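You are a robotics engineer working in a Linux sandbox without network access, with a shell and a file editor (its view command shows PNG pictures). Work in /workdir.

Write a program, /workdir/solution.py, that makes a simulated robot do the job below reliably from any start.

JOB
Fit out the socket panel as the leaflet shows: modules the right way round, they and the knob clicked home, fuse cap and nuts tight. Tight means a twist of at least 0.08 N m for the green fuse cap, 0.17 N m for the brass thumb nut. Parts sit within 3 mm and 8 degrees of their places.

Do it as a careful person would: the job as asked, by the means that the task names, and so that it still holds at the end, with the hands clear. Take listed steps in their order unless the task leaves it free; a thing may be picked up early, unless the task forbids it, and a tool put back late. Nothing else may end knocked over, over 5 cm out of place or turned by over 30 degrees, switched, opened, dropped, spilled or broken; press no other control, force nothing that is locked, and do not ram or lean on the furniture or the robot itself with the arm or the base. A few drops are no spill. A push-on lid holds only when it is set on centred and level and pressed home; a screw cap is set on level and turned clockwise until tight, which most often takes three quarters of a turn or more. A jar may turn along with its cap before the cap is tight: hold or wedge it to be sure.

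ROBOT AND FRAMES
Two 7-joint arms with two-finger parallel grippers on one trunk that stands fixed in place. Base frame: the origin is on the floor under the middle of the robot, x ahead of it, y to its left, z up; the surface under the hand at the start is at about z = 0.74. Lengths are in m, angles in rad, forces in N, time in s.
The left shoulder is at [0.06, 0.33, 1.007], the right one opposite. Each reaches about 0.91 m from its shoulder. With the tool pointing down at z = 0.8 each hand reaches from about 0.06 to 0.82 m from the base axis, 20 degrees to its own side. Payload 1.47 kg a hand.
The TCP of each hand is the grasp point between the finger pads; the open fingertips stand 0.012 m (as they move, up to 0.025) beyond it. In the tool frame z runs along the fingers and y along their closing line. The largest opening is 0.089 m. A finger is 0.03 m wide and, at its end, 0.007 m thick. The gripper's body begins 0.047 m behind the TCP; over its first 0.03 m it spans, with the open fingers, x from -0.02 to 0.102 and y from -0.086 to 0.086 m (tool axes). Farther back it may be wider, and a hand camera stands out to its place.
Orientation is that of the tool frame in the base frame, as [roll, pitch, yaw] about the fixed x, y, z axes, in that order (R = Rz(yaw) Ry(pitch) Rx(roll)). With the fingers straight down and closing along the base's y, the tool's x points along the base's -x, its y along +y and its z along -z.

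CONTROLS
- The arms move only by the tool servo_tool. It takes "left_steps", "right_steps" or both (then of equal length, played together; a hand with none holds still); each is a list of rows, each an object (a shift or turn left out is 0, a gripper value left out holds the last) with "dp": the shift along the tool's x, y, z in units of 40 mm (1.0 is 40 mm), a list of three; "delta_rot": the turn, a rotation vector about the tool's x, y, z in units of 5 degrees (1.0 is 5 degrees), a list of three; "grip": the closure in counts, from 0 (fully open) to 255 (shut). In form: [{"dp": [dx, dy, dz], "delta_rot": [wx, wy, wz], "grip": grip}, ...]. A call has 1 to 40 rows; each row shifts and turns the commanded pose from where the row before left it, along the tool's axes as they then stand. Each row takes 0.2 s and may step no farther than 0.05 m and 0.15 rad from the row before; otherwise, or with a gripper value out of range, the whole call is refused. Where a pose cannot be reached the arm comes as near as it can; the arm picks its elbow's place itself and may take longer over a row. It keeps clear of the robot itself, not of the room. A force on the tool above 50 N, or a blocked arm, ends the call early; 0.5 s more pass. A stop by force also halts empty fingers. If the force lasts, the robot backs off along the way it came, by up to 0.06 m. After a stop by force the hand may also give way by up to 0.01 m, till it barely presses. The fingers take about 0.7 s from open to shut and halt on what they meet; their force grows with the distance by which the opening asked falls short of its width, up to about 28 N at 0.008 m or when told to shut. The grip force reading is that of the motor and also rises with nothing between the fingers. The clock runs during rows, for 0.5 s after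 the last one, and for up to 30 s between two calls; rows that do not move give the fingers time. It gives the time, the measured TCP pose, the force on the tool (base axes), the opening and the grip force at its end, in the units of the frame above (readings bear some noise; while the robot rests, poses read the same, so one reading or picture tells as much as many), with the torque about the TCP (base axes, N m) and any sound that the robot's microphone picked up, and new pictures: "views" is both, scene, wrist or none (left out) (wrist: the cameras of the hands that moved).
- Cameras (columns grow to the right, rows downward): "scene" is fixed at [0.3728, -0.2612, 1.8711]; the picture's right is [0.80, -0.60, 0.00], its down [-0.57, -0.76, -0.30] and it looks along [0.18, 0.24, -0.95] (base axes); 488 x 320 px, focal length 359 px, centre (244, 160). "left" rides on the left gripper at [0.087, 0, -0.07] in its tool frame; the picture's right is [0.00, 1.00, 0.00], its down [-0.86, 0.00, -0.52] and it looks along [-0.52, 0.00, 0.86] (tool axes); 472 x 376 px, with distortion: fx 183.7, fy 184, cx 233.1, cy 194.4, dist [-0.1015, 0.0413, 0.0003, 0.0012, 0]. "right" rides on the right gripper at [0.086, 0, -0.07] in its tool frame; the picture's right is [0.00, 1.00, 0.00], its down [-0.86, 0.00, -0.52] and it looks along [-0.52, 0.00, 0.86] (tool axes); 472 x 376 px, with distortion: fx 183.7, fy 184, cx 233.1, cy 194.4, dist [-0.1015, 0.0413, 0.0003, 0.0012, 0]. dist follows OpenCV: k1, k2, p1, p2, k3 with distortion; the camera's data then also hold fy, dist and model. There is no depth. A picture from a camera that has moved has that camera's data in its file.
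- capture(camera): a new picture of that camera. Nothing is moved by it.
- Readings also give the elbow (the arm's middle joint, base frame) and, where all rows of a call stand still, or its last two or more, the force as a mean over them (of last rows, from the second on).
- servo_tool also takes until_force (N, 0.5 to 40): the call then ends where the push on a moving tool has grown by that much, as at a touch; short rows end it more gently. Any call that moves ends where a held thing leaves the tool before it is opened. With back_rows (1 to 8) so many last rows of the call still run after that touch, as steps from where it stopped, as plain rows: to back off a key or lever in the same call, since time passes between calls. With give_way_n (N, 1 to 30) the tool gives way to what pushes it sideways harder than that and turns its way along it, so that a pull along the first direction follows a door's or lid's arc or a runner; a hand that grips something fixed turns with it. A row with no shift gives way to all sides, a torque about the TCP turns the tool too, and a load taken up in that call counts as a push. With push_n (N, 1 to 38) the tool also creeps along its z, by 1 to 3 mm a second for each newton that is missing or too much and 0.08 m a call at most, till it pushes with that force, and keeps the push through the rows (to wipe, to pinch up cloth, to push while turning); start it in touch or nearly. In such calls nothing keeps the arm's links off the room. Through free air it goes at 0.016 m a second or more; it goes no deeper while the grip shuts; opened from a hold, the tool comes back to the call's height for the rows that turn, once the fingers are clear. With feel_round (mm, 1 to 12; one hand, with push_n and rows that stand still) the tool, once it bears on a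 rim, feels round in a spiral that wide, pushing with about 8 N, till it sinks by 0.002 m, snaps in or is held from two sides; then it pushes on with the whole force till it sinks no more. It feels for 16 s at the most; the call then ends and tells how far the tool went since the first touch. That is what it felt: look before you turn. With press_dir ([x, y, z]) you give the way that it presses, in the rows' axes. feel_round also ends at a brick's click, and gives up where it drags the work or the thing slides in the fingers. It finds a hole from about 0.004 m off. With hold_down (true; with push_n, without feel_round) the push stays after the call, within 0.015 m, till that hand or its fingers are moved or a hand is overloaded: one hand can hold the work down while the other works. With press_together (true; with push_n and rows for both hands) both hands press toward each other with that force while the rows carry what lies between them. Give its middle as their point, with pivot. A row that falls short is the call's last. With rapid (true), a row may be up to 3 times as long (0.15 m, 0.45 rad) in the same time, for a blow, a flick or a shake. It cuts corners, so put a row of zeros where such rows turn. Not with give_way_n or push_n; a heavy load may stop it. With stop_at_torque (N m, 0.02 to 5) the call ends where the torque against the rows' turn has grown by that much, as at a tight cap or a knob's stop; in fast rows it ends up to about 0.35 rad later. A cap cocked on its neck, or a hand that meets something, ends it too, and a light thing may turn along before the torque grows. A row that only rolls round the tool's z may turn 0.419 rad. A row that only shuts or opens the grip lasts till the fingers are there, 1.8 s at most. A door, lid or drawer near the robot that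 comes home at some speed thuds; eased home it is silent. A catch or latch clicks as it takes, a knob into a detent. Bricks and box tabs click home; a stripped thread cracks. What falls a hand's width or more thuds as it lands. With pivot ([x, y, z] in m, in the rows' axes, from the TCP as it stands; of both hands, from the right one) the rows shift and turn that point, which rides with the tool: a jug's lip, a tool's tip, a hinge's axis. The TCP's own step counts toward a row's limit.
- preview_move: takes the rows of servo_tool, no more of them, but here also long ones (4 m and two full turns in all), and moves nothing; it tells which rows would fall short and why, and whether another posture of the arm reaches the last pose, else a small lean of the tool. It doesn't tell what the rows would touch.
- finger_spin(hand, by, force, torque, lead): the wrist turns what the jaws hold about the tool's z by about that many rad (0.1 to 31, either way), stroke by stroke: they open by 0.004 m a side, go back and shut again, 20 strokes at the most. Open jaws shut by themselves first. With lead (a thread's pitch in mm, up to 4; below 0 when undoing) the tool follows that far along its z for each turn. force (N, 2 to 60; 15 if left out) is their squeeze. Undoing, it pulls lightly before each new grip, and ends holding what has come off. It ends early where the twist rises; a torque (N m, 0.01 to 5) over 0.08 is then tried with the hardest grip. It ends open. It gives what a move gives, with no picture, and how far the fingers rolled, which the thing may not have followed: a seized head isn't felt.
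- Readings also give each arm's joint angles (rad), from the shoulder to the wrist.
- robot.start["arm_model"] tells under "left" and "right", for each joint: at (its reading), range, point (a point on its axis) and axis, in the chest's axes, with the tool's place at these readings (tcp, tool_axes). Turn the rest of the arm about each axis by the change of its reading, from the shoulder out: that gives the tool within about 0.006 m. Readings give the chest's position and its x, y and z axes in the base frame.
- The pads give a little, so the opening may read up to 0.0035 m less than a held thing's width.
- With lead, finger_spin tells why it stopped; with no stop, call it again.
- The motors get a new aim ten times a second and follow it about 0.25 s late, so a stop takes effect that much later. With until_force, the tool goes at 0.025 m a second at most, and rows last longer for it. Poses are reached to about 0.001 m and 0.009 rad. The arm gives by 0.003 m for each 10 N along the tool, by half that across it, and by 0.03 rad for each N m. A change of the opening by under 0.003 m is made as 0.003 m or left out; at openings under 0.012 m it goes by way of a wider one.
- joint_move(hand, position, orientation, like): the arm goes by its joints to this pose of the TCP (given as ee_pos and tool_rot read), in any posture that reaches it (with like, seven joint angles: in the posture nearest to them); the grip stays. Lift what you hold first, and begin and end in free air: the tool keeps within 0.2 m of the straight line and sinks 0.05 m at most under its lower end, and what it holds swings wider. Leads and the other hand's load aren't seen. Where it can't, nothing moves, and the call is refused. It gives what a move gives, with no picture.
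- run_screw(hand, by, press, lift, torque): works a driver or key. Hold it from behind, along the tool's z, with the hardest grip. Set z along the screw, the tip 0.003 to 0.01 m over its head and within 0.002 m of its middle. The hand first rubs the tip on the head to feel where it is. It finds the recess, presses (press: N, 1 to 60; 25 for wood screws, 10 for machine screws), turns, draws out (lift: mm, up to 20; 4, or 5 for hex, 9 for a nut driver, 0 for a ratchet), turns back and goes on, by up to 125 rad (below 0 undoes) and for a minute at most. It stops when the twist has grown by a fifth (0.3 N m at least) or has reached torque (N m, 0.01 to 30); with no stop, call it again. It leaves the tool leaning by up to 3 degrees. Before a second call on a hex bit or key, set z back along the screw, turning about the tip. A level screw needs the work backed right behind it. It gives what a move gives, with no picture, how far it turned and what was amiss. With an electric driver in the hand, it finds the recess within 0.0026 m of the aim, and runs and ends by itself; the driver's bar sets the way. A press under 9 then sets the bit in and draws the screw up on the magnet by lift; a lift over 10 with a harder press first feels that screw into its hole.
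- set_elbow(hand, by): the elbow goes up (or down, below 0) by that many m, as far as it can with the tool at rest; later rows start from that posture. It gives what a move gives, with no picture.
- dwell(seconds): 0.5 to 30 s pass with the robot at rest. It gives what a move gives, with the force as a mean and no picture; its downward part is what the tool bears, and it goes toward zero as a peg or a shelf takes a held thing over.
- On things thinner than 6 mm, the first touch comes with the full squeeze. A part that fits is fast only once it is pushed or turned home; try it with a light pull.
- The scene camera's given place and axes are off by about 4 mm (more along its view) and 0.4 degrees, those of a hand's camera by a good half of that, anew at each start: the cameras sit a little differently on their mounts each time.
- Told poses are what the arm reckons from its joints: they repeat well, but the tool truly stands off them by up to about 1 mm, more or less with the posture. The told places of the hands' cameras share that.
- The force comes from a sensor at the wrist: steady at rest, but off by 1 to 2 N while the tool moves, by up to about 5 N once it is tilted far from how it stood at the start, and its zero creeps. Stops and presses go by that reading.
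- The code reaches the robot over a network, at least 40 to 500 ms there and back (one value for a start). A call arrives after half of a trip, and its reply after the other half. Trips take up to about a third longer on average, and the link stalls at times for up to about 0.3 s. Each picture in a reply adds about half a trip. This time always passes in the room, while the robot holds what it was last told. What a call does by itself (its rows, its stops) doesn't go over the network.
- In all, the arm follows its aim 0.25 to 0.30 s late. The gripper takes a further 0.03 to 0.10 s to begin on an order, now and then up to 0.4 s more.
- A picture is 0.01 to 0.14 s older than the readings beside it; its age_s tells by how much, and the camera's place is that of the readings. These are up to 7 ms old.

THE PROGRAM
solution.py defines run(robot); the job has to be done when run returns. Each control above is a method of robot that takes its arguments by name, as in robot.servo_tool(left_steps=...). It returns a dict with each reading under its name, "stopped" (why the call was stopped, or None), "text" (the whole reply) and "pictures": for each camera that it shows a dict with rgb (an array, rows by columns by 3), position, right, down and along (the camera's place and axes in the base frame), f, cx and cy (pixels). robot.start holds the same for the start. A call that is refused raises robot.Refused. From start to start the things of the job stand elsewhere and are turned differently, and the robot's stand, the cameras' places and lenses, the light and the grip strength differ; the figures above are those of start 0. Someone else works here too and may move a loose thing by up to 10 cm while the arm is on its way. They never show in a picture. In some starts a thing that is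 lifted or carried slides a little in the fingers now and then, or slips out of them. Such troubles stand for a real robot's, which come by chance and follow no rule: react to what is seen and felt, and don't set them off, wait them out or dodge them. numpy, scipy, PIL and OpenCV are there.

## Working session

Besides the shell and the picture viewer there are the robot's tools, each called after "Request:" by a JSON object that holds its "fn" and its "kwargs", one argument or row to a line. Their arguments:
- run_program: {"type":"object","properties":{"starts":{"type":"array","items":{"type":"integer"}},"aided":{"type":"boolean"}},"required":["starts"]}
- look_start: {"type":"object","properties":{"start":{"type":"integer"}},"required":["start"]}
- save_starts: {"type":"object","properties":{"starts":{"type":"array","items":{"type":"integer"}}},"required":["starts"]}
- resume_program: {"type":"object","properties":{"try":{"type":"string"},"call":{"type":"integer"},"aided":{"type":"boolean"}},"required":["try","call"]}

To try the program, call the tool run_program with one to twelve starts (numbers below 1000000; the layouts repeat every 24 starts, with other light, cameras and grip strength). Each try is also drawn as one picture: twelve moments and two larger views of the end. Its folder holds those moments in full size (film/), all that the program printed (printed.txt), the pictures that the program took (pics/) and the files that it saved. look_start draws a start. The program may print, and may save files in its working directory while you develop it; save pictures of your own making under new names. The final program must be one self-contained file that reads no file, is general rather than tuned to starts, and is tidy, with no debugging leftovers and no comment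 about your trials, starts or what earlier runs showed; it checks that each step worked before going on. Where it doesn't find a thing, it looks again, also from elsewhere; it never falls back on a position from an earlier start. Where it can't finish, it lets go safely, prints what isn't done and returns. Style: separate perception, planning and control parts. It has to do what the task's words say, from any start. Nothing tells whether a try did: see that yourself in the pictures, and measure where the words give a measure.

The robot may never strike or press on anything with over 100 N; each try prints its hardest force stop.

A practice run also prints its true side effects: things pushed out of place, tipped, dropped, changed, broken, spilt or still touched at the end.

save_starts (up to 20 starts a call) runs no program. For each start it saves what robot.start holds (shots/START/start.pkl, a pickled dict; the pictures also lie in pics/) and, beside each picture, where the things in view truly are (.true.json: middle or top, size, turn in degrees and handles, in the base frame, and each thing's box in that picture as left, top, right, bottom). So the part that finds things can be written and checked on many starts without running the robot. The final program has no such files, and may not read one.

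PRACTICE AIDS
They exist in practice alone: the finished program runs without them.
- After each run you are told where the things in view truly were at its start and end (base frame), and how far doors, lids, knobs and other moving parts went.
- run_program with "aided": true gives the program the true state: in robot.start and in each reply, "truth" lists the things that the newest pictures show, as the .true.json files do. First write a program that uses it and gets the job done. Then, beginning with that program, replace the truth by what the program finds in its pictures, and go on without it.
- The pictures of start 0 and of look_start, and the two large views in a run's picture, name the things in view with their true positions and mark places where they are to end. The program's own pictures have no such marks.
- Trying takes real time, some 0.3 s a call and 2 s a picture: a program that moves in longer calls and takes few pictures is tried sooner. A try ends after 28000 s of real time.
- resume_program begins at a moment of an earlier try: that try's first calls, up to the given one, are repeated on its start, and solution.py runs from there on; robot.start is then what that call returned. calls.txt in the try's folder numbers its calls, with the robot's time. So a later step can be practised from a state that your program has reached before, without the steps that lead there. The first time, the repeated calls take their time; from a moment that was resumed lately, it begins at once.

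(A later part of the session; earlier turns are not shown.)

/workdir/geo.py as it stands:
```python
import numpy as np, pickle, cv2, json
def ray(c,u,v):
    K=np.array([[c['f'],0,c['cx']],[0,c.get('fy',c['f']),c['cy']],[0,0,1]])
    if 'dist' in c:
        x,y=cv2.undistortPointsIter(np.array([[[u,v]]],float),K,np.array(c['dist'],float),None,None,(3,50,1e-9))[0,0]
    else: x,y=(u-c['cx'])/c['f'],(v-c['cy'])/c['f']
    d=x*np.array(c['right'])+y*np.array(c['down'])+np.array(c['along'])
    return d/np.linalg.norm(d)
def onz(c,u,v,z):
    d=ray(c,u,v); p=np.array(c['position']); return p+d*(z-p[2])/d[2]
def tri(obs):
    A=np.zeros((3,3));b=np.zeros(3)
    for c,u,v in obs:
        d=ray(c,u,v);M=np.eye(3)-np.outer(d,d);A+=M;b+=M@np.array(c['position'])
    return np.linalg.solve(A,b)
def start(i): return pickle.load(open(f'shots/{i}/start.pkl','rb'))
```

```bash
cd /workdir; cat > lib0.py <<'E'
import numpy as np, cv2, pickle
from scipy.spatial.transform import Rotation as Rot
DOWN=np.array([[-1.,0,0],[0,1,0],[0,0,-1]])
def Rz(a): return Rot.from_euler('z',a).as_matrix()
def Ry(a): return Rot.from_euler('y',a).as_matrix()
def Rx(a): return Rot.from_euler('x',a).as_matrix()
D=np.pi/180
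class Arm:
    def __init__(s,robot,side):
        s.r=robot;s.side=side;s.take(robot.start);s.sync()
    def take(s,o):
        s.o=o;s.mp=np.array(o[s.side+'_ee_pos']);s.mR=Rot.from_euler('xyz',o[s.side+'_tool_rot']).as_matrix()
        s.F=np.array(o[s.side+'_ft_force']);s.T=np.array(o[s.side+'_ft_torque']);s.w=o[s.side+'_gripper_width'];s.q=np.array(o[s.side+'_joint angles'])
        return o
    def sync(s): s.p=s.mp.copy();s.R=s.mR.copy()
    def rows(s,p,R,step=.04,turn=.13,grip=None,p0=None,R0=None):
        p0=s.p if p0 is None else p0;R0=s.R if R0 is None else R0
        rv=Rot.from_matrix(R0.T@R).as_rotvec();d=p-p0
        n=max(1,int(np.ceil(max(np.linalg.norm(d)/step,np.linalg.norm(rv)/turn)-1e-6)))
        out=[]
        for i in range(n):
            Ri=R0@Rot.from_rotvec(rv*i/n).as_matrix()
            r={'dp':(Ri.T@d/n/.04).tolist(),'delta_rot':(rv/n/(5*D)).tolist()}
            if grip is not None:r['grip']=int(grip)
            out.append(r)
        return out
    def go(s,p,R=None,step=.04,turn=.13,grip=None,hold=0,sync=True,**kw):
        if sync: s.sync()
        p=np.array(p,float);R=s.R if R is None else R
        rows=s.rows(p,R,step,turn,grip)+[{'dp':[0,0,0]}]*hold
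        for i in range(0,len(rows),40):
            o=s.take(s.r.servo_tool(**{s.side+'_steps':rows[i:i+40]},**kw))
            if o['stopped']: break
        s.p=p;s.R=R
        return o
    def raw(s,rows,**kw):
        return s.take(s.r.servo_tool(**{s.side+'_steps':rows},**kw))
    def grip(s,g): return s.raw([{'grip':int(g)}])
    def pic(s,name=None):
        c=s.r.capture(camera=s.side)['pictures'][s.side]
        if name: pickle.dump(c,open(name+'.pkl','wb'))
        return c
    def err(s): return np.round((s.mp-s.p)*1000,1),np.round(Rot.from_matrix(s.mR@s.R.T).as_rotvec()/D,2)
E
cat lib0.py > solution.py; cat >> solution.py <<'E'
def run(robot):
    r=Arm(robot,'right');l=Arm(robot,'left')
    l.go([.35,.45,1.1])
    o0=np.array([.875,-.115,.742]);up=np.array([.49,0,.87]);n=np.array([-.87,0,.49])
    R=Ry(-48*D)@DOWN
    k=0
    for h in (.22,.135,.05):
        for y in (.155,.05,-.05,-.155):
            t=o0+up*h+np.array([0,y,0])
            cam=t+n*.125
            if h<.1: cam=cam+np.array([0,0,.03]);
            p=cam-R@np.array([.086,0,-.07])
            if p[2]<.86: p[2]=.86
            o=r.go(p,R);print(k,p,o['stopped'],r.err(),r.q)
            r.pic(f'L{k}');k+=1
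    print(o['text'])
    r.go([.55,-.1,1.0],DOWN)
    for k,p in enumerate([(.55,-.2,.88),(.55,-.05,.88),(.55,.1,.88),(.65,.1,.86),(.65,-.15,.86),(.6,-.4,.86)]):
        o=r.go(p,DOWN);print(k,o['stopped'],r.err());r.pic(f'P{k}')
    r.go([.4,-.4,1.05],DOWN)
    for k,p in enumerate([(.75,.27,.86),(.62,.25,.82),(.52,.3,.82),(.6,.36,.82)]):
        o=l.go(p,DOWN);print(k,o['stopped'],l.err());l.pic(f'Q{k}')
    o=l.go([.4,.45,1.05],DOWN,views='both');print(o.keys());print(o['text'])
E
```

```text
(no output)
```

Request:
{"fn": "run_program", "kwargs": {
  "starts": [1],
  "aided": true
}}

```text
start 1: the program ran to its end; ended at 67 s after 48 calls; force stops 0; side effects: none; picture: runs/004_start1/film.png
truly, at the start (base frame, m): white cartridge fuse middle [0.767, 0.285, 0.76], turned 85.0 degrees; narrow cover plate middle [0.7, -0.03, 0.756], turned -90.0 degrees; wide cover plate middle [0.78, -0.03, 0.756], turned -90.0 degrees; white socket module middle [0.48, -0.328, 0.756], turned -71.0 degrees; white socket module middle [0.54, -0.409, 0.756], turned -101.0 degrees; white socket module middle [0.613, -0.317, 0.756], turned -90.0 degrees; grey charger module middle [0.544, -0.511, 0.756], turned -131.0 degrees; blue timer module middle [0.621, -0.383, 0.761], turned -109.0 degrees; white switch module middle [0.509, 0.284, 0.757], turned -66.0 degrees; white switch module middle [0.584, 0.382, 0.751], turned -106.0 degrees; white switch module middle [0.602, 0.227, 0.751], turned 45.0 degrees; white switch module middle [0.648, 0.343, 0.757], turned -74.0 degrees; red switch module middle [0.668, 0.213, 0.751], turned -172.0 degrees; amber pilot light middle [0.649, 0.037, 0.749], turned -135.0 degrees; black timer knob middle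 [0.621, -0.443, 0.748], turned 95.0 degrees; green fuse cap middle [0.626, 0.291, 0.754], turned -22.0 degrees
truly, at the end (base frame, m): white cartridge fuse middle [0.767, 0.285, 0.76], turned 85.0 degrees; narrow cover plate middle [0.7, -0.03, 0.756], turned -90.0 degrees; wide cover plate middle [0.78, -0.03, 0.756], turned -90.0 degrees; white socket module middle [0.48, -0.328, 0.756], turned -71.0 degrees; white socket module middle [0.54, -0.409, 0.756], turned -101.0 degrees; white socket module middle [0.613, -0.317, 0.756], turned -90.0 degrees; grey charger module middle [0.544, -0.511, 0.756], turned -131.0 degrees; blue timer module middle [0.621, -0.383, 0.761], turned -109.0 degrees; white switch module middle [0.509, 0.284, 0.757], turned -66.0 degrees; white switch module middle [0.584, 0.382, 0.751], turned -106.0 degrees; white switch module middle [0.602, 0.227, 0.751], turned 45.0 degrees; white switch module middle [0.648, 0.343, 0.757], turned -74.0 degrees; red switch module middle [0.668, 0.213, 0.751], turned -172.0 degrees; amber pilot light middle [0.649, 0.037, 0.749], turned -135.0 degrees; black timer knob middle [0.621, -0.443, 0.748], turned 95.0 degrees; green fuse cap middle [0.626, 0.291, 0.754], turned -22.0 degrees
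ipper_width: 0.0887
left_grip_force: 0.1
left_joint angles: [0.731, -0.826, -0.682, 2.128, -0.487, 1.695, -2.981]
left_elbow: [-0.0581, 0.4799, 1.2358]
right_ee_pos: [0.9008, -0.2694, 0.8942]
right_tool_rot: [3.14, 0.84, 3.141]
right_ft_force: [-0.1, -0.1, 0.1]
right_ft_torque: [-0.02, -0.01, -0.01]
right_gripper_width: 0.0887
right_grip_force: 0.1
right_joint angles: [0.038, 1.019, 0.038, 1.096, -0.321, 0.199, -2.812]
right_elbow: [0.337, -0.317, 1.116]
right joints allow a turn about the tool's z of: [6.283, -0.524]
chest position: [0.0001, 0.0001, 1.0071]
chest axes: [[1.0, 0.0, 0.0], [0.0, 1.0, 0.0], [0.0, 0.0, 1.0]]
0 None (array([1.3, 0.6, 0.8]), array([0.09, 0.  , 0.21]))
1 None (array([ 0. , -1.4, -0.3]), array([ 0.09,  0.11, -0.32]))
2 None (array([-0.8,  1.1, -0.4]), array([ 0.09, -0.  , -0.03]))
3 None (array([-16.9,  -0.7,   2.8]), array([-0.32, -0.12,  0.49]))
4 None (array([-1.5,  1.1, -0.3]), array([ 0.32,  0.11, -0.32]))
5 None (array([ 1.3,  0.5, -0.1]), array([-0.32, -0.23,  0.21]))
0 None (array([-0.2,  2.9,  0.5]), array([0.09, 0.11, 0.03]))
1 None (array([ 0.7, -1.3, -1.5]), array([0.09, 0.11, 0.03]))
2 None (array([-0.3, -0.5, -0.4]), array([ 0.09, -0.17,  0.02]))
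3 None (array([-0.4,  0.2,  1.3]), array([ 0.02, -0.11,  0.02]))
dict_keys(['stopped', 'text', 'clock', 'left_ee_pos', 'left_tool_rot', 'left_ft_force', 'left_ft_torque', 'left_gripper_width', 'left_grip_force', 'left_joint angles', 'left_elbow', 'right_ee_pos', 'right_tool_rot', 'right_ft_force', 'right_ft_torque', 'right_gripper_width', 'right_grip_force', 'right_joint angles', 'right_elbow', "left joints allow a turn about the tool's z of", 'chest position', 'chest axes', 'truth', 'pictures'])
clock: 66.5
left_ee_pos: [0.4001, 0.4495, 1.0496]
left_tool_rot: [3.14, 0.005, 3.142]
left_ft_force: [0.2, 0.0, 0.3]
left_ft_torque: [-0.01, 0.06, 0.0]
left_gripper_width: 0.0887
left_grip_force: 0.0
left_joint angles: [0.934, -0.801, -0.885, 2.161, -0.592, 1.557, -2.908]
left_elbow: [-0.019, 0.5049, 1.235]
right_ee_pos: [0.4001, -0.4014, 1.0512]
right_tool_rot: [3.134, -0.002, -3.14]
right_ft_force: [0.0, -0.3, -0.3]
right_ft_torque: [0.05, 0.02, 0.0]
right_gripper_width: 0.0887
right_grip_force: 0.1
right_joint angles: [-2.182, 0.771, 2.32, 2.192, -0.529, 1.538, -2.822]
right_elbow: [-0.011, -0.498, 1.2422]
left joints allow a turn about the tool's z of: [0.873, -6.283]
chest position: [0.0001, 0.0001, 1.0071]
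chest axes: [[1.0, 0.0001, 0.0], [-0.0001, 1.0, 0.0], [0.0, 0.0, 1.0]]
```

```bash
cd /workdir; ls runs/004_start1 | tr '\n' ' '; head -16 runs/004_start1/printed.txt; python3 - <<'E'
import cv2,numpy as np,pickle
ims=[]
for k in range(12):
    c=pickle.load(open(f'runs/004_start1/L{k}.pkl','rb'))
    ims.append(c['rgb'][::-1,::-1,::-1])
cv2.imwrite('v/a.png',np.vstack([np.hstack(ims[j*4:j*4+4]) for j in range(3)]))
E
```

```text
L0.pkl L1.pkl L10.pkl L11.pkl L2.pkl L3.pkl L4.pkl L5.pkl L6.pkl L7.pkl L8.pkl L9.pkl P0.pkl P1.pkl P2.pkl P3.pkl P4.pkl P5.pkl Q0.pkl Q1.pkl Q2.pkl Q3.pkl calls.txt film film.png pics printed.txt solution.py 0 [0.98361537 0.04       1.01172131] None (array([-178.2,  -55.7,    5.7]), array([-1.000e-02,  1.569e+01, -1.100e-01])) [ 0.541  1.114 -0.38   0.415  0.112  1.121 -2.704]
1 [ 0.98361537 -0.065       1.01172131] None (array([-176.9,   48.1,    5. ]), array([-1.000e-02,  1.551e+01, -1.100e-01])) [ 0.538  1.119 -0.377  0.408  0.108  1.119 -2.704]
2 [ 0.98361537 -0.165       1.01172131] None (array([-164.3,  136.2,    5.4]), array([2.700e-01, 1.391e+01, 1.000e-02])) [ 0.51   1.119 -0.34   0.417  0.075  1.075 -2.714]
3 [ 0.98361537 -0.27        1.01172131] None (array([-124.4,  179.8,    2.5]), array([ 0.13, 10.3 ,  0.35])) [ 0.405  1.147 -0.312  0.415  0.084  0.967 -2.806]
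4 [0.94196537 0.04       0.93777131] None (array([ -82.1, -127.4,   74. ]), array([ 0.13, 10.13,  0.35])) [ 0.405  1.157 -0.311  0.405  0.08   0.965 -2.801]
5 [ 0.94196537 -0.065       0.93777131] None (array([-77.4, -21.1,  69. ]), array([0.12, 8.98, 0.46])) [ 0.403  1.178 -0.309  0.391  0.07   0.937 -2.793]
6 [ 0.94196537 -0.165       0.93777131] None (array([-53.5,  51.6,  43.9]), array([0.54, 6.  , 0.02])) [ 0.344  1.267 -0.302  0.332  0.075  0.85  -2.808]
7 [ 0.94196537 -0.27        0.93777131] None (array([-2.2, -0.4,  1. ]), array([-0.33, -0.19,  0.01])) [ 0.119  1.332 -0.197  0.407  0.133  0.571 -3.067]
8 [0.90031537 0.04       0.89382131] None (array([  29.7, -233.8,   33.1]), array([-0.33, -0.01,  0.01])) [ 0.223  1.351 -0.23   0.4    0.04   0.574 -2.899]
9 [ 0.90031537 -0.065       0.89382131] None (array([ -0.5, -11.2,   3.6]), array([ 0.06, -0.07,  0.03])) [ 0.387  1.4   -0.288  0.386 -0.086  0.585 -2.635]
10 [ 0.90031537 -0.165       0.89382131] None (array([ 0.5,  1. , -1.2]), array([ 0.06, -0.01,  0.16])) [ 0.333  1.115 -0.244  0.942 -0.049  0.284 -2.784]
11 [ 0.90031537 -0.27        0.89382131] None (array([0.5, 0.6, 0.4]), array([ 0.06, -0.13,  0.03])) [ 0.038  1.019  0.038  1.096 -0.321  0.199 -2.812]
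clock: 29.3
left_ee_pos: [0.3504, 0.4503, 1.0999]
left_tool_rot: [-3.141, 0.002, -3.142]
left_ft_force: [0.4, 0.0, 0.1]
```

View /workdir/v/a.png

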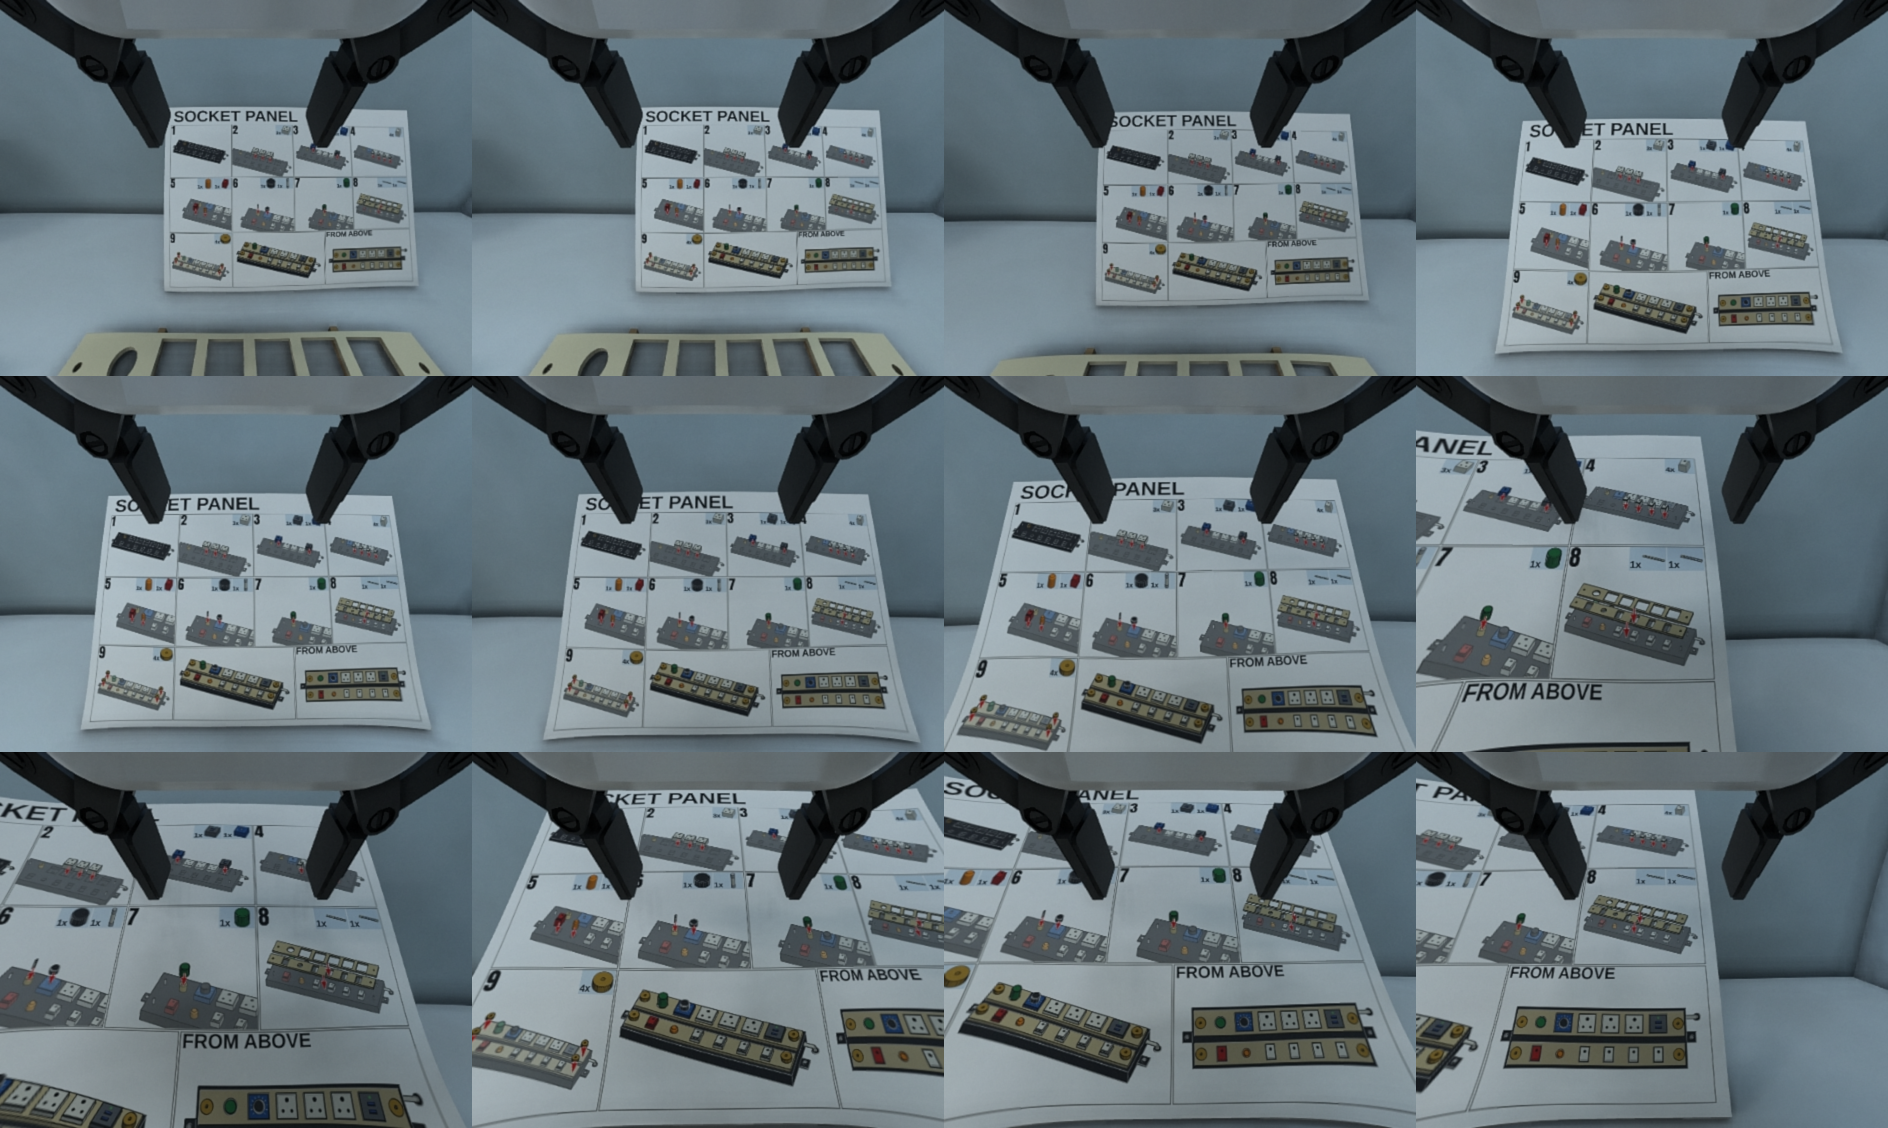

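```bash
cd /workdir; python3 - <<'E'
import cv2,numpy as np,pickle
def L(k): return pickle.load(open(f'runs/004_start1/{k}.pkl','rb'))['rgb'][::-1,::-1,::-1]
def z(im,b,s): return cv2.convertScaleAbs(cv2.resize(im[b[1]:b[3],b[0]:b[2]],None,fx=s,fy=s,interpolation=cv2.INTER_CUBIC),alpha=1.6)
a=z(L('L10'),(0,215,460,340),3.5);b=z(L('L8'),(10,150,470,376),3.5)
cv2.imwrite('v/a.png',np.vstack([a,b]))
ims=[cv2.convertScaleAbs(L(k),alpha=1.4) for k in 'P0 P1 P2 P3 P4 P5 Q0 Q1 Q2'.split()]
cv2.imwrite('v/b.png',cv2.resize(np.vstack([np.hstack(ims[j*3:j*3+3]) for j in range(3)]),None,fx=1.3,fy=1.3,interpolation=cv2.INTER_CUBIC))
E
```

```text
(no output)
```

View /workdir/v/a.png

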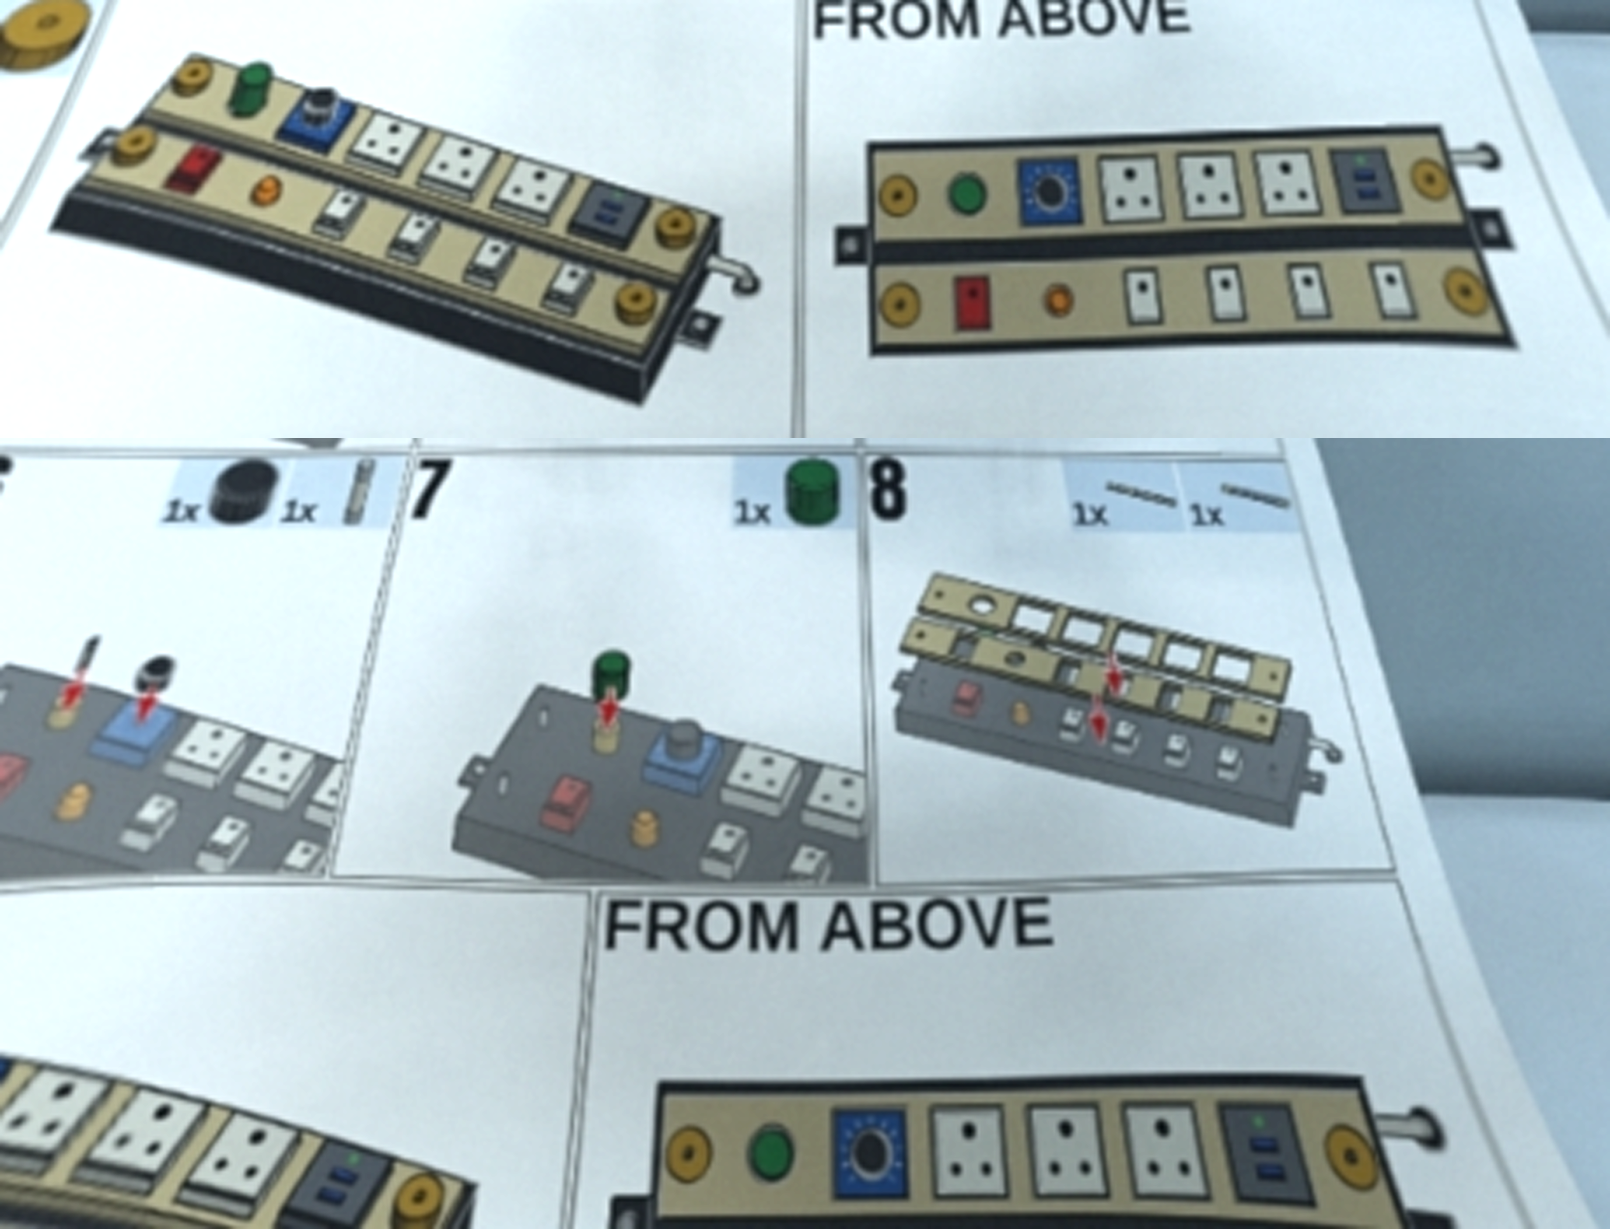

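View /workdir/v/b.png

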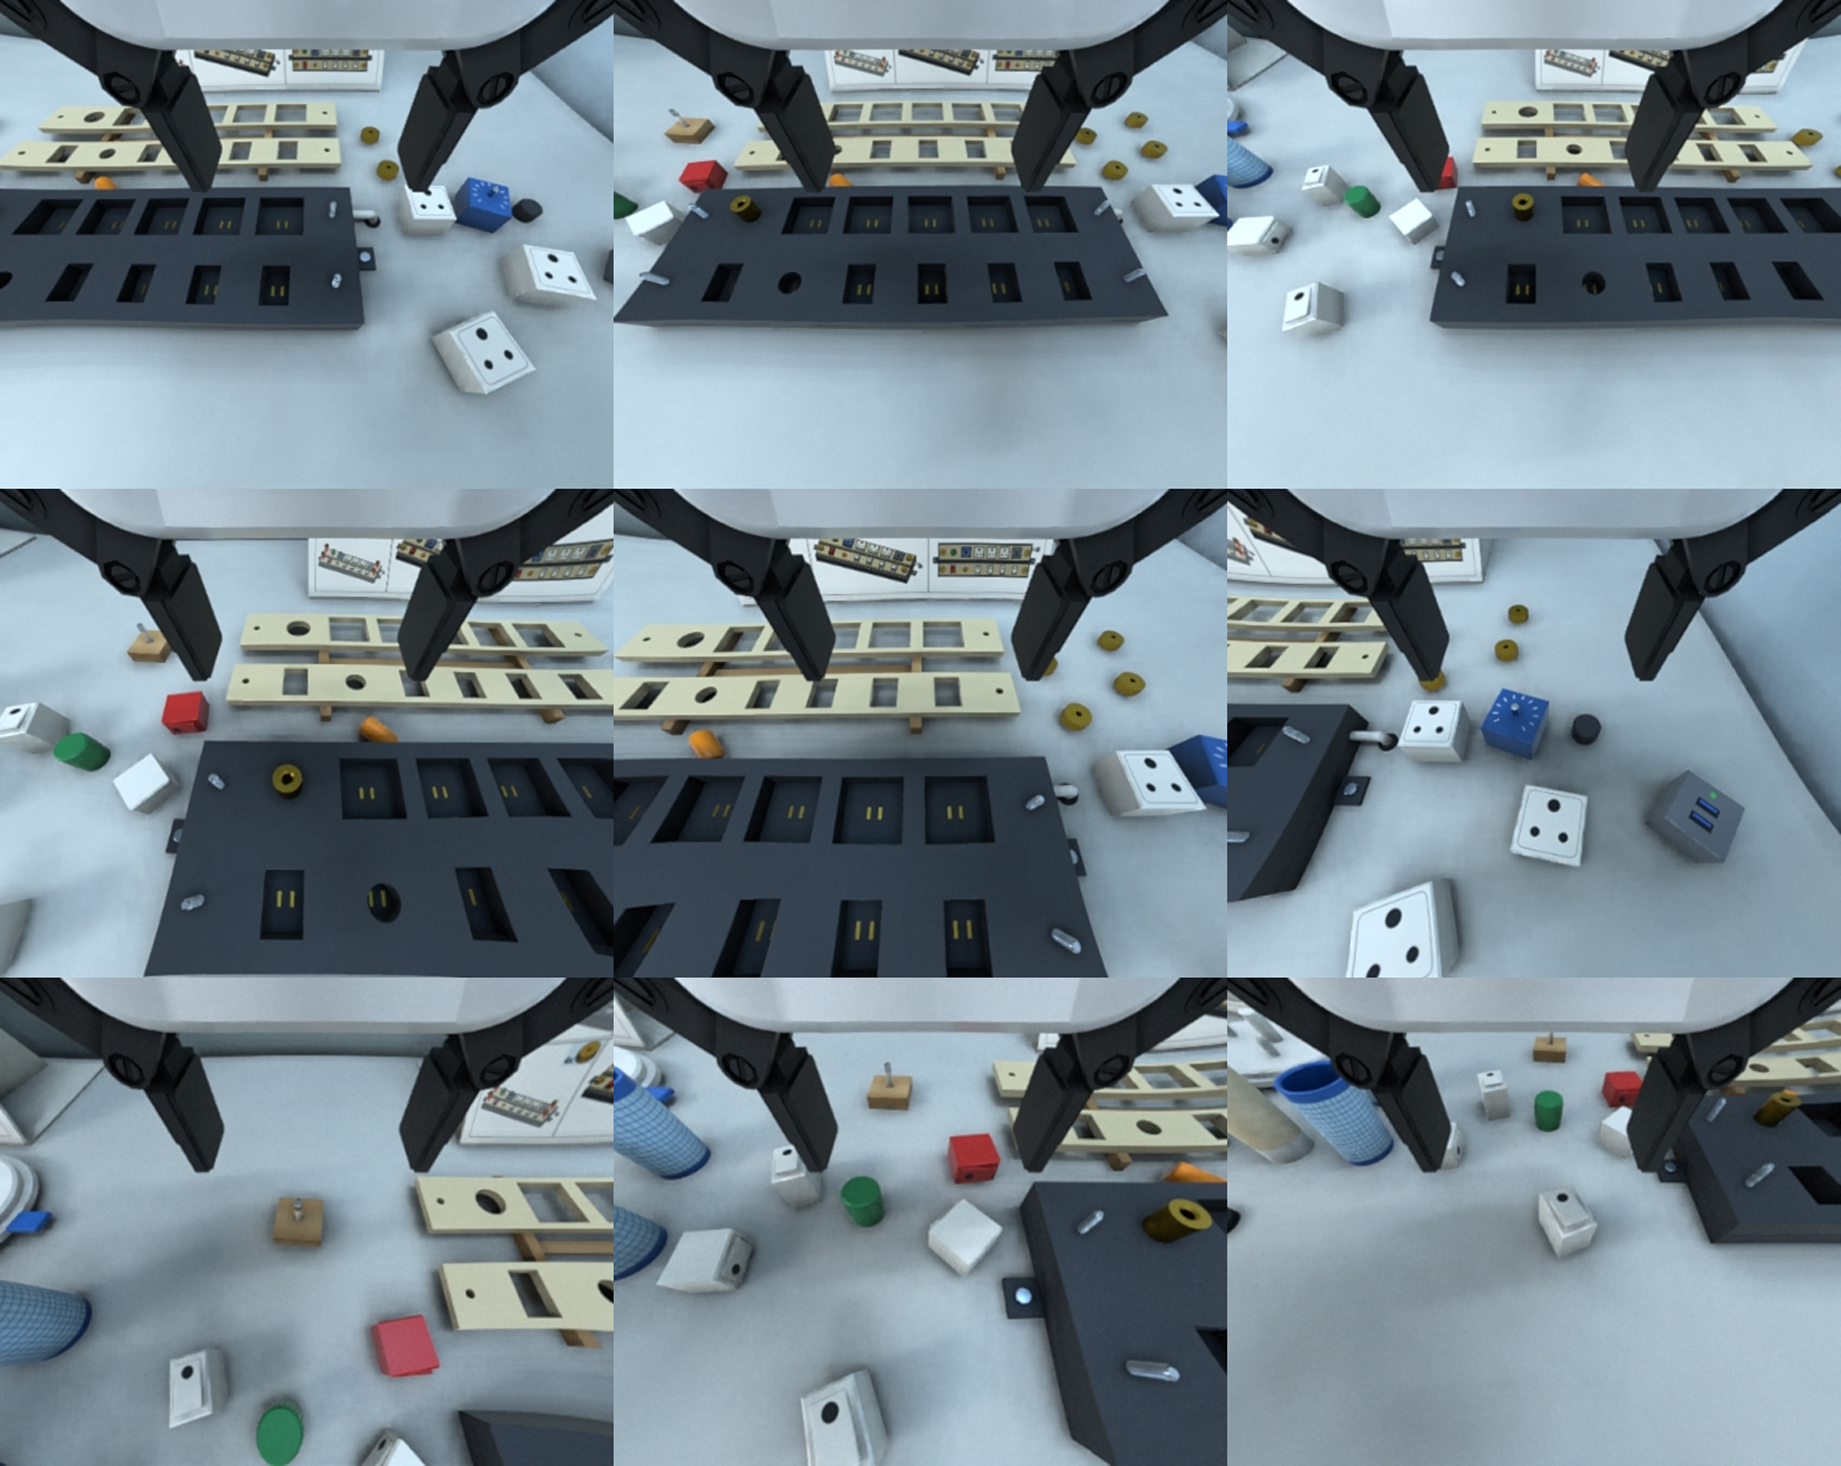

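```bash
cd /workdir; which gcc g++ cc; pip list 2>/dev/null | tr -s ' ' | tr '\n' ';'; cat lib0.py > solution.py; cat >> solution.py <<'E'
import os,sys,time
def run(robot):
    print(sys.version,os.cpu_count(),os.getcwd(),[a for a in dir(robot) if a[0]!='_'])
    r=Arm(robot,'right');l=Arm(robot,'left')
    l.go([.35,.45,1.1])
    for p in ([.4,-.1,.9],[.45,-.2,.85],[.4,-.05,.85]):
        r.go(p,DOWN,sync=False);print('go',r.err())
        for i in range(2):
            r.raw([{'dp':[0,0,0]}]);print(' zero',r.err())
    for i in range(5):
        r.go(r.p+[.0003,0,0],Rz(.002)@r.R,sync=False);print('small',r.err())
    for i in range(3):
        r.go(r.p,r.R,sync=True);print('sync',r.err())
    r.go([.4,-.05,.79],DOWN)
    for g in (0,40,80,110,140,170,200,225,240,255):
        o=r.grip(g);w=r.w;gf=o['right_grip_force']
        r.go([.4,-.05,.775],DOWN)
        o=r.go([.4,-.05,.74],DOWN,step=.002,until_force=3)
        print(g,w,gf,r.mp,r.F,o['stopped'],o['clock'])
        if g in (0,140,255): 
            print(o['text'].split('\n')[0:2],o['text'].split('\n')[-2:])
            o=r.raw([{'dp':[0,0,0]}]*3);print(' zero',r.mp,r.F)
            o=r.raw([{'dp':[0,0,.025]}]);print(' 1mm',r.mp,r.F)
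            o=r.raw([{'dp':[0,0,.025]}]);print(' 1mm',r.mp,r.F)
        r.go([.4,-.05,.79],DOWN)
        r.pic(f'G{g}')
    r.go([.4,-.05,.86],DOWN)
    for x,y in ((.54,-.03),(.585,-.056)):
        r.go([x,y,.83],DOWN)
        o=r.go([x,y,.77],DOWN,step=.002,until_force=3);print(x,y,r.mp,r.F,o['stopped'])
        r.go([x,y,.84],DOWN)
    print(o.keys())
E
```

```text
which: no gcc in (/usr/local/sbin:/usr/local/bin:/usr/sbin:/usr/bin:/sbin:/bin)
which: no g++ in (/usr/local/sbin:/usr/local/bin:/usr/sbin:/usr/bin:/sbin:/bin)
which: no cc in (/usr/local/sbin:/usr/local/bin:/usr/sbin:/usr/bin:/sbin:/bin)
```

Request:
{"fn": "run_program", "kwargs": {
  "starts": [1]
}}

```text
start 1: the program ran to its end; ended at 107 s after 85 calls; force stops 0; side effects: none; picture: runs/005_start1/film.png
truly, at the start (base frame, m): white cartridge fuse middle [0.767, 0.285, 0.76], turned 85.0 degrees; narrow cover plate middle [0.7, -0.03, 0.756], turned -90.0 degrees; wide cover plate middle [0.78, -0.03, 0.756], turned -90.0 degrees; white socket module middle [0.48, -0.328, 0.756], turned -71.0 degrees; white socket module middle [0.54, -0.409, 0.756], turned -101.0 degrees; white socket module middle [0.613, -0.317, 0.756], turned -90.0 degrees; grey charger module middle [0.544, -0.511, 0.756], turned -131.0 degrees; blue timer module middle [0.621, -0.383, 0.761], turned -109.0 degrees; white switch module middle [0.509, 0.284, 0.757], turned -66.0 degrees; white switch module middle [0.584, 0.382, 0.751], turned -106.0 degrees; white switch module middle [0.602, 0.227, 0.751], turned 45.0 degrees; white switch module middle [0.648, 0.343, 0.757], turned -74.0 degrees; red switch module middle [0.668, 0.213, 0.751], turned -172.0 degrees; amber pilot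 light middle [0.649, 0.037, 0.749], turned -135.0 degrees; black timer knob middle [0.621, -0.443, 0.748], turned 95.0 degrees; green fuse cap middle [0.626, 0.291, 0.754], turned -22.0 degrees
truly, at the end (base frame, m): white cartridge fuse middle [0.767, 0.285, 0.76], turned 85.0 degrees; narrow cover plate middle [0.7, -0.03, 0.756], turned -90.0 degrees; wide cover plate middle [0.78, -0.03, 0.756], turned -90.0 degrees; white socket module middle [0.48, -0.328, 0.756], turned -71.0 degrees; white socket module middle [0.54, -0.409, 0.756], turned -101.0 degrees; white socket module middle [0.613, -0.317, 0.756], turned -90.0 degrees; grey charger module middle [0.544, -0.511, 0.756], turned -131.0 degrees; blue timer module middle [0.621, -0.383, 0.761], turned -109.0 degrees; white switch module middle [0.509, 0.284, 0.757], turned -66.0 degrees; white switch module middle [0.584, 0.382, 0.751], turned -106.0 degrees; white switch module middle [0.602, 0.227, 0.751], turned 45.0 degrees; white switch module middle [0.648, 0.343, 0.757], turned -74.0 degrees; red switch module middle [0.668, 0.213, 0.751], turned -172.0 degrees; amber pilot light middle [0.649, 0.037, 0.749], turned -135.0 degrees; black timer knob middle [0.621, -0.443, 0.748], turned 95.0 degrees; green fuse cap middle [0.626, 0.291, 0.754], turned -22.0 degrees
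 1mm [ 0.4004 -0.0498  0.7642] [-1.4 -1.   5.3]
170 0.03 0.0 [ 0.4    -0.05    0.7654] [-0.1 -0.3  0.3] stopped in row 7 (right hand): the force on the tool changed by as much as was asked; the commanded pose now lies on the row's line, as far along as the tool got 63.1
200 0.0187 0.0 [ 0.4004 -0.0497  0.7654] [ 0.  -0.2  0.2] stopped in row 7 (right hand): the force on the tool changed by as much as was asked; the commanded pose now lies on the row's line, as far along as the tool got 68.8
225 0.01 0.1 [ 0.4003 -0.0498  0.7655] [ 0.  -0.2 -0.2] stopped in row 7 (right hand): the force on the tool changed by as much as was asked; the commanded pose now lies on the row's line, as far along as the tool got 74.4
240 0.006 0.0 [ 0.3996 -0.0489  0.765 ] [-0.5 -0.1  0.3] stopped in row 7 (right hand): the force on the tool changed by as much as was asked; the commanded pose now lies on the row's line, as far along as the tool got 80.4
255 0.0 21.8 [ 0.4    -0.0499  0.7645] [ 0.  -0.2  0.1] stopped in row 7 (right hand): the force on the tool changed by as much as was asked; the commanded pose now lies on the row's line, as far along as the tool got 86.2
['clock: 86.2', 'left_ee_pos: [0.3504, 0.4505, 1.1001]'] ['chest axes: [[1.0, 0.0, 0.0], [0.0, 1.0, 0.0], [0.0, 0.0, 1.0]]', "stopped in row 7 (right hand): the force on the tool changed by as much as was asked; the commanded pose now lies on the row's line, as far along as the tool got"]
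 zero [ 0.4    -0.0499  0.7645] [ 0.  -0.2 -0.2]
 1mm [ 0.4001 -0.0498  0.7645] [-0.7 -1.   2.6]
 1mm [ 0.4001 -0.0498  0.7645] [-1.6 -1.6  5. ]
0.54 -0.03 [ 0.54   -0.0287  0.7946] [-0.1 -0.1  0.3] stopped in row 21 (right hand): the force on the tool changed by as much as was asked; the commanded pose now lies on the row's line, as far along as the tool got
0.585 -0.056 [ 0.5855 -0.0554  0.7943] [ 0.2 -0.1  0.3] stopped in row 20 (right hand): the force on the tool changed by as much as was asked; the commanded pose now lies on the row's line, as far along as the tool got
dict_keys(['stopped', 'text', 'clock', 'left_ee_pos', 'left_tool_rot', 'left_ft_force', 'left_ft_torque', 'left_gripper_width', 'left_grip_force', 'left_joint angles', 'left_elbow', 'right_ee_pos', 'right_tool_rot', 'right_ft_force', 'right_ft_torque', 'right_gripper_width', 'right_grip_force', 'right_joint angles', 'right_elbow', "right joints allow a turn about the tool's z of", 'chest position', 'chest axes', 'stopped in row 20 (right hand)', 'pictures'])
```

```bash
cd /workdir; cat $(ls -d runs/* | tail -1)/printed.txt | cut -c1-330
```

```text
3.13.15 (main, Aug  5 2026, 12:25:43) [GCC 15.3.0] 2 /workdir/runs/005_start1 ['Refused', 'start']
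go (array([-0.6,  0.3,  0. ]), array([ 0.02, -0.  , -0.02]))
 zero (array([-0.5,  0.2,  0.1]), array([ 0.02, -0.  , -0.02]))
 zero (array([-0.5,  0.2,  0.1]), array([ 0.02, -0.  , -0.02]))
go (array([-0.2, -1. ,  0. ]), array([ 0.09,  0.11, -0.02]))
 zero (array([-0.4, -0.2,  0.1]), array([ 0.02, -0.  , -0.02]))
 zero (array([-0.4, -0.2,  0.1]), array([ 0.02, -0.  , -0.02]))
go (array([-0.4,  0.2,  0.2]), array([-0.09,  0.  , -0.09]))
 zero (array([-0.4, -0.2,  0.2]), array([ 0.02, -0.  , -0.02]))
 zero (array([-0.4, -0.2,  0.2]), array([ 0.02, -0.  , -0.02]))
small (array([-0.7, -0.2,  0.2]), array([ 0.02,  0.  , -0.14]))
small (array([-1. , -0.2,  0.2]), array([ 0.02,  0.  , -0.25]))
small (array([-0.3,  0.1,  0.3]), array([0.03, 0.  , 0.15]))
small (array([-0.6,  0.1,  0.3]), array([0.03, 0.  , 0.03]))
small (array([-0.9,  0.1,  0.3]), array([ 0.03,  0.  , -0.08]))
sync (array([ 0.5, -0.3,  0.2]), array([ 0.03,  0.  , -0.08]))
sync (array([-0.1,  0.6, -1.1]), array([ 0.03,  0.  , -0.08]))
sync (array([ 0.5, -0.5,  0.7]), array([-0.02, -0.  ,  0.26]))
0 0.0887 0.2 [ 0.4003 -0.05    0.7524] [-0.4 -0.2  0.3] stopped in row 14 (right hand): the force on the tool changed by as much as was asked; the commanded pose now lies on the row's line, as far along as the tool got 26.9
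['clock: 26.9', 'left_ee_pos: [0.3504, 0.4505, 1.1001]'] ['chest axes: [[1.0, 0.0, 0.0], [0.0, 1.0, 0.0], [0.0, 0.0, 1.0]]', "stopped in row 14 (right hand): the force on the tool changed by as much as was asked; the commanded pose now lies on the row's line, as far along as the tool got"]
 zero [ 0.4002 -0.05    0.7524] [-0.5 -0.1  0.2]
 1mm [ 0.4003 -0.05    0.7523] [-0.7 -0.3  2.3]
 1mm [ 0.4003 -0.0499  0.7522] [-1.7 -1.   5.4]
40 0.0747 0.0 [ 0.3999 -0.0498  0.7574] [-0.1 -0.1  0.3] stopped in row 11 (right hand): the force on the tool changed by as much as was asked; the commanded pose now lies on the row's line, as far along as the tool got 36.6
80 0.0607 0.0 [ 0.4004 -0.0493  0.7614] [0.  0.1 0.1] stopped in row 9 (right hand): the force on the tool changed by as much as was asked; the commanded pose now lies on the row's line, as far along as the tool got 42.7
110 0.0508 0.1 [ 0.4001 -0.0495  0.763 ] [ 0.  -0.2  0.3] stopped in row 8 (right hand): the force on the tool changed by as much as was asked; the commanded pose now lies on the row's line, as far along as the tool got 48.6
140 0.04 0.0 [ 0.4004 -0.05    0.7643] [0.1 0.  0.2] stopped in row 8 (right hand): the force on the tool changed by as much as was asked; the commanded pose now lies on the row's line, as far along as the tool got 54.3
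['clock: 54.3', 'left_ee_pos: [0.3504, 0.4505, 1.1001]'] ['chest axes: [[1.0, 0.0, 0.0], [0.0, 1.0, 0.0], [0.0, 0.0, 1.0]]', "stopped in row 8 (right hand): the force on the tool changed by as much as was asked; the commanded pose now lies on the row's line, as far along as the tool got"]
 zero [ 0.4004 -0.05    0.7643] [ 0.2 -0.1  0.1]
 1mm [ 0.4004 -0.0499  0.7643] [-0.3 -0.3  2.6]
 1mm [ 0.4004 -0.0498  0.7642] [-1.4 -1.   5.3]
170 0.03 0.0 [ 0.4    -0.05    0.7654] [-0.1 -0.3  0.3] stopped in row 7 (right hand): the force on the tool changed by as much as was asked; the commanded pose now lies on the row's line, as far along as the tool got 63.1
200 0.0187 0.0 [ 0.4004 -0.0497  0.7654] [ 0.  -0.2  0.2] stopped in row 7 (right hand): the force on the tool changed by as much as was asked; the commanded pose now lies on the row's line, as far along as the tool got 68.8
225 0.01 0.1 [ 0.4003 -0.0498  0.7655] [ 0.  -0.2 -0.2] stopped in row 7 (right hand): the force on the tool changed by as much as was asked; the commanded pose now lies on the row's line, as far along as the tool got 74.4
240 0.006 0.0 [ 0.3996 -0.0489  0.765 ] [-0.5 -0.1  0.3] stopped in row 7 (right hand): the force on the tool changed by as much as was asked; the commanded pose now lies on the row's line, as far along as the tool got 80.4
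255 0.0 21.8 [ 0.4    -0.0499  0.7645] [ 0.  -0.2  0.1] stopped in row 7 (right hand): the force on the tool changed by as much as was asked; the commanded pose now lies on the row's line, as far along as the tool got 86.2
['clock: 86.2', 'left_ee_pos: [0.3504, 0.4505, 1.1001]'] ['chest axes: [[1.0, 0.0, 0.0], [0.0, 1.0, 0.0], [0.0, 0.0, 1.0]]', "stopped in row 7 (right hand): the force on the tool changed by as much as was asked; the commanded pose now lies on the row's line, as far along as the tool got"]
 zero [ 0.4    -0.0499  0.7645] [ 0.  -0.2 -0.2]
 1mm [ 0.4001 -0.0498  0.7645] [-0.7 -1.   2.6]
 1mm [ 0.4001 -0.0498  0.7645] [-1.6 -1.6  5. ]
0.54 -0.03 [ 0.54   -0.0287  0.7946] [-0.1 -0.1  0.3] stopped in row 21 (right hand): the force on the tool changed by as much as was asked; the commanded pose now lies on the row's line, as far along as the tool got
0.585 -0.056 [ 0.5855 -0.0554  0.7943] [ 0.2 -0.1  0.3] stopped in row 20 (right hand): the force on the tool changed by as much as was asked; the commanded pose now lies on the row's line, as far along as the tool got
dict_keys(['stopped', 'text', 'clock', 'left_ee_pos', 'left_tool_rot', 'left_ft_force', 'left_ft_torque', 'left_gripper_width', 'left_grip_force', 'left_joint angles', 'left_elbow', 'right_ee_pos', 'right_tool_rot', 'right_ft_force', 'right_ft_torque', 'right_gripper_width', 'right_grip_force', 'right_joint angles', 'right_elbow
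```

```bash
cd /workdir; cat >> geo.py <<'E'
def proj(c,P):
    P=np.asarray(P,float);d=P-np.array(c['position'])
    X=d@np.array(c['right']);Y=d@np.array(c['down']);Z=np.maximum(d@np.array(c['along']),1e-4)
    x=X/Z;y=Y/Z
    if 'dist' in c:
        k1,k2,p1,p2,k3=c['dist'];r2=x*x+y*y;f=1+r2*(k1+r2*(k2+r2*k3))
        x,y=x*f+2*p1*x*y+p2*(r2+2*x*x),y*f+p1*(r2+2*y*y)+2*p2*x*y
    return np.stack([c['cx']+c['f']*x,c['cy']+c.get('fy',c['f'])*y],-1)
def ortho(c,x0,x1,y0,y1,z,res=.0003,gain=1.,grid=.01):
    xs=np.arange(x1,x0,-res);ys=np.arange(y1,y0,-res)
    X,Y=np.meshgrid(xs,ys,indexing='ij');uv=proj(c,np.stack([X,Y,X*0+z],-1)).astype('f4')
    im=cv2.convertScaleAbs(cv2.remap(np.ascontiguousarray(c['rgb'][...,::-1]),uv[...,0],uv[...,1],cv2.INTER_CUBIC),alpha=gain)
    if grid:
        for x in np.arange(np.ceil(x0/grid)*grid,x1,grid):
            r=int(round((x1-x)/res));cv2.line(im,(0,r),(8,r),(0,0,255));cv2.putText(im,'%d'%round(x*1000),(10,r+4),0,.35,(0,0,255))
        for y in np.arange(np.ceil(y0/grid)*grid,y1,grid):
            r=int(round((y1-y)/res));cv2.line(im,(r,0),(r,8),(0,0,255));cv2.putText(im,'%d'%round(y*1000),(r-10,20),0,.35,(0,0,255))
    return im
def load(run,k): return pickle.load(open(f'runs/{run}/{k}.pkl','rb'))
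E
python3 - <<'E'
from geo import *
a=ortho(load('004_start1','P3'),.48,.65,-.04,.22,.770,res=.00025,gain=2.2)
b=ortho(load('004_start1','P4'),.48,.65,-.29,-.03,.770,res=.00025,gain=2.2)
cv2.imwrite('v/a.png',np.vstack([a[:,:1040],b[:,:1040]]))
E
```

```text
(no output)
```

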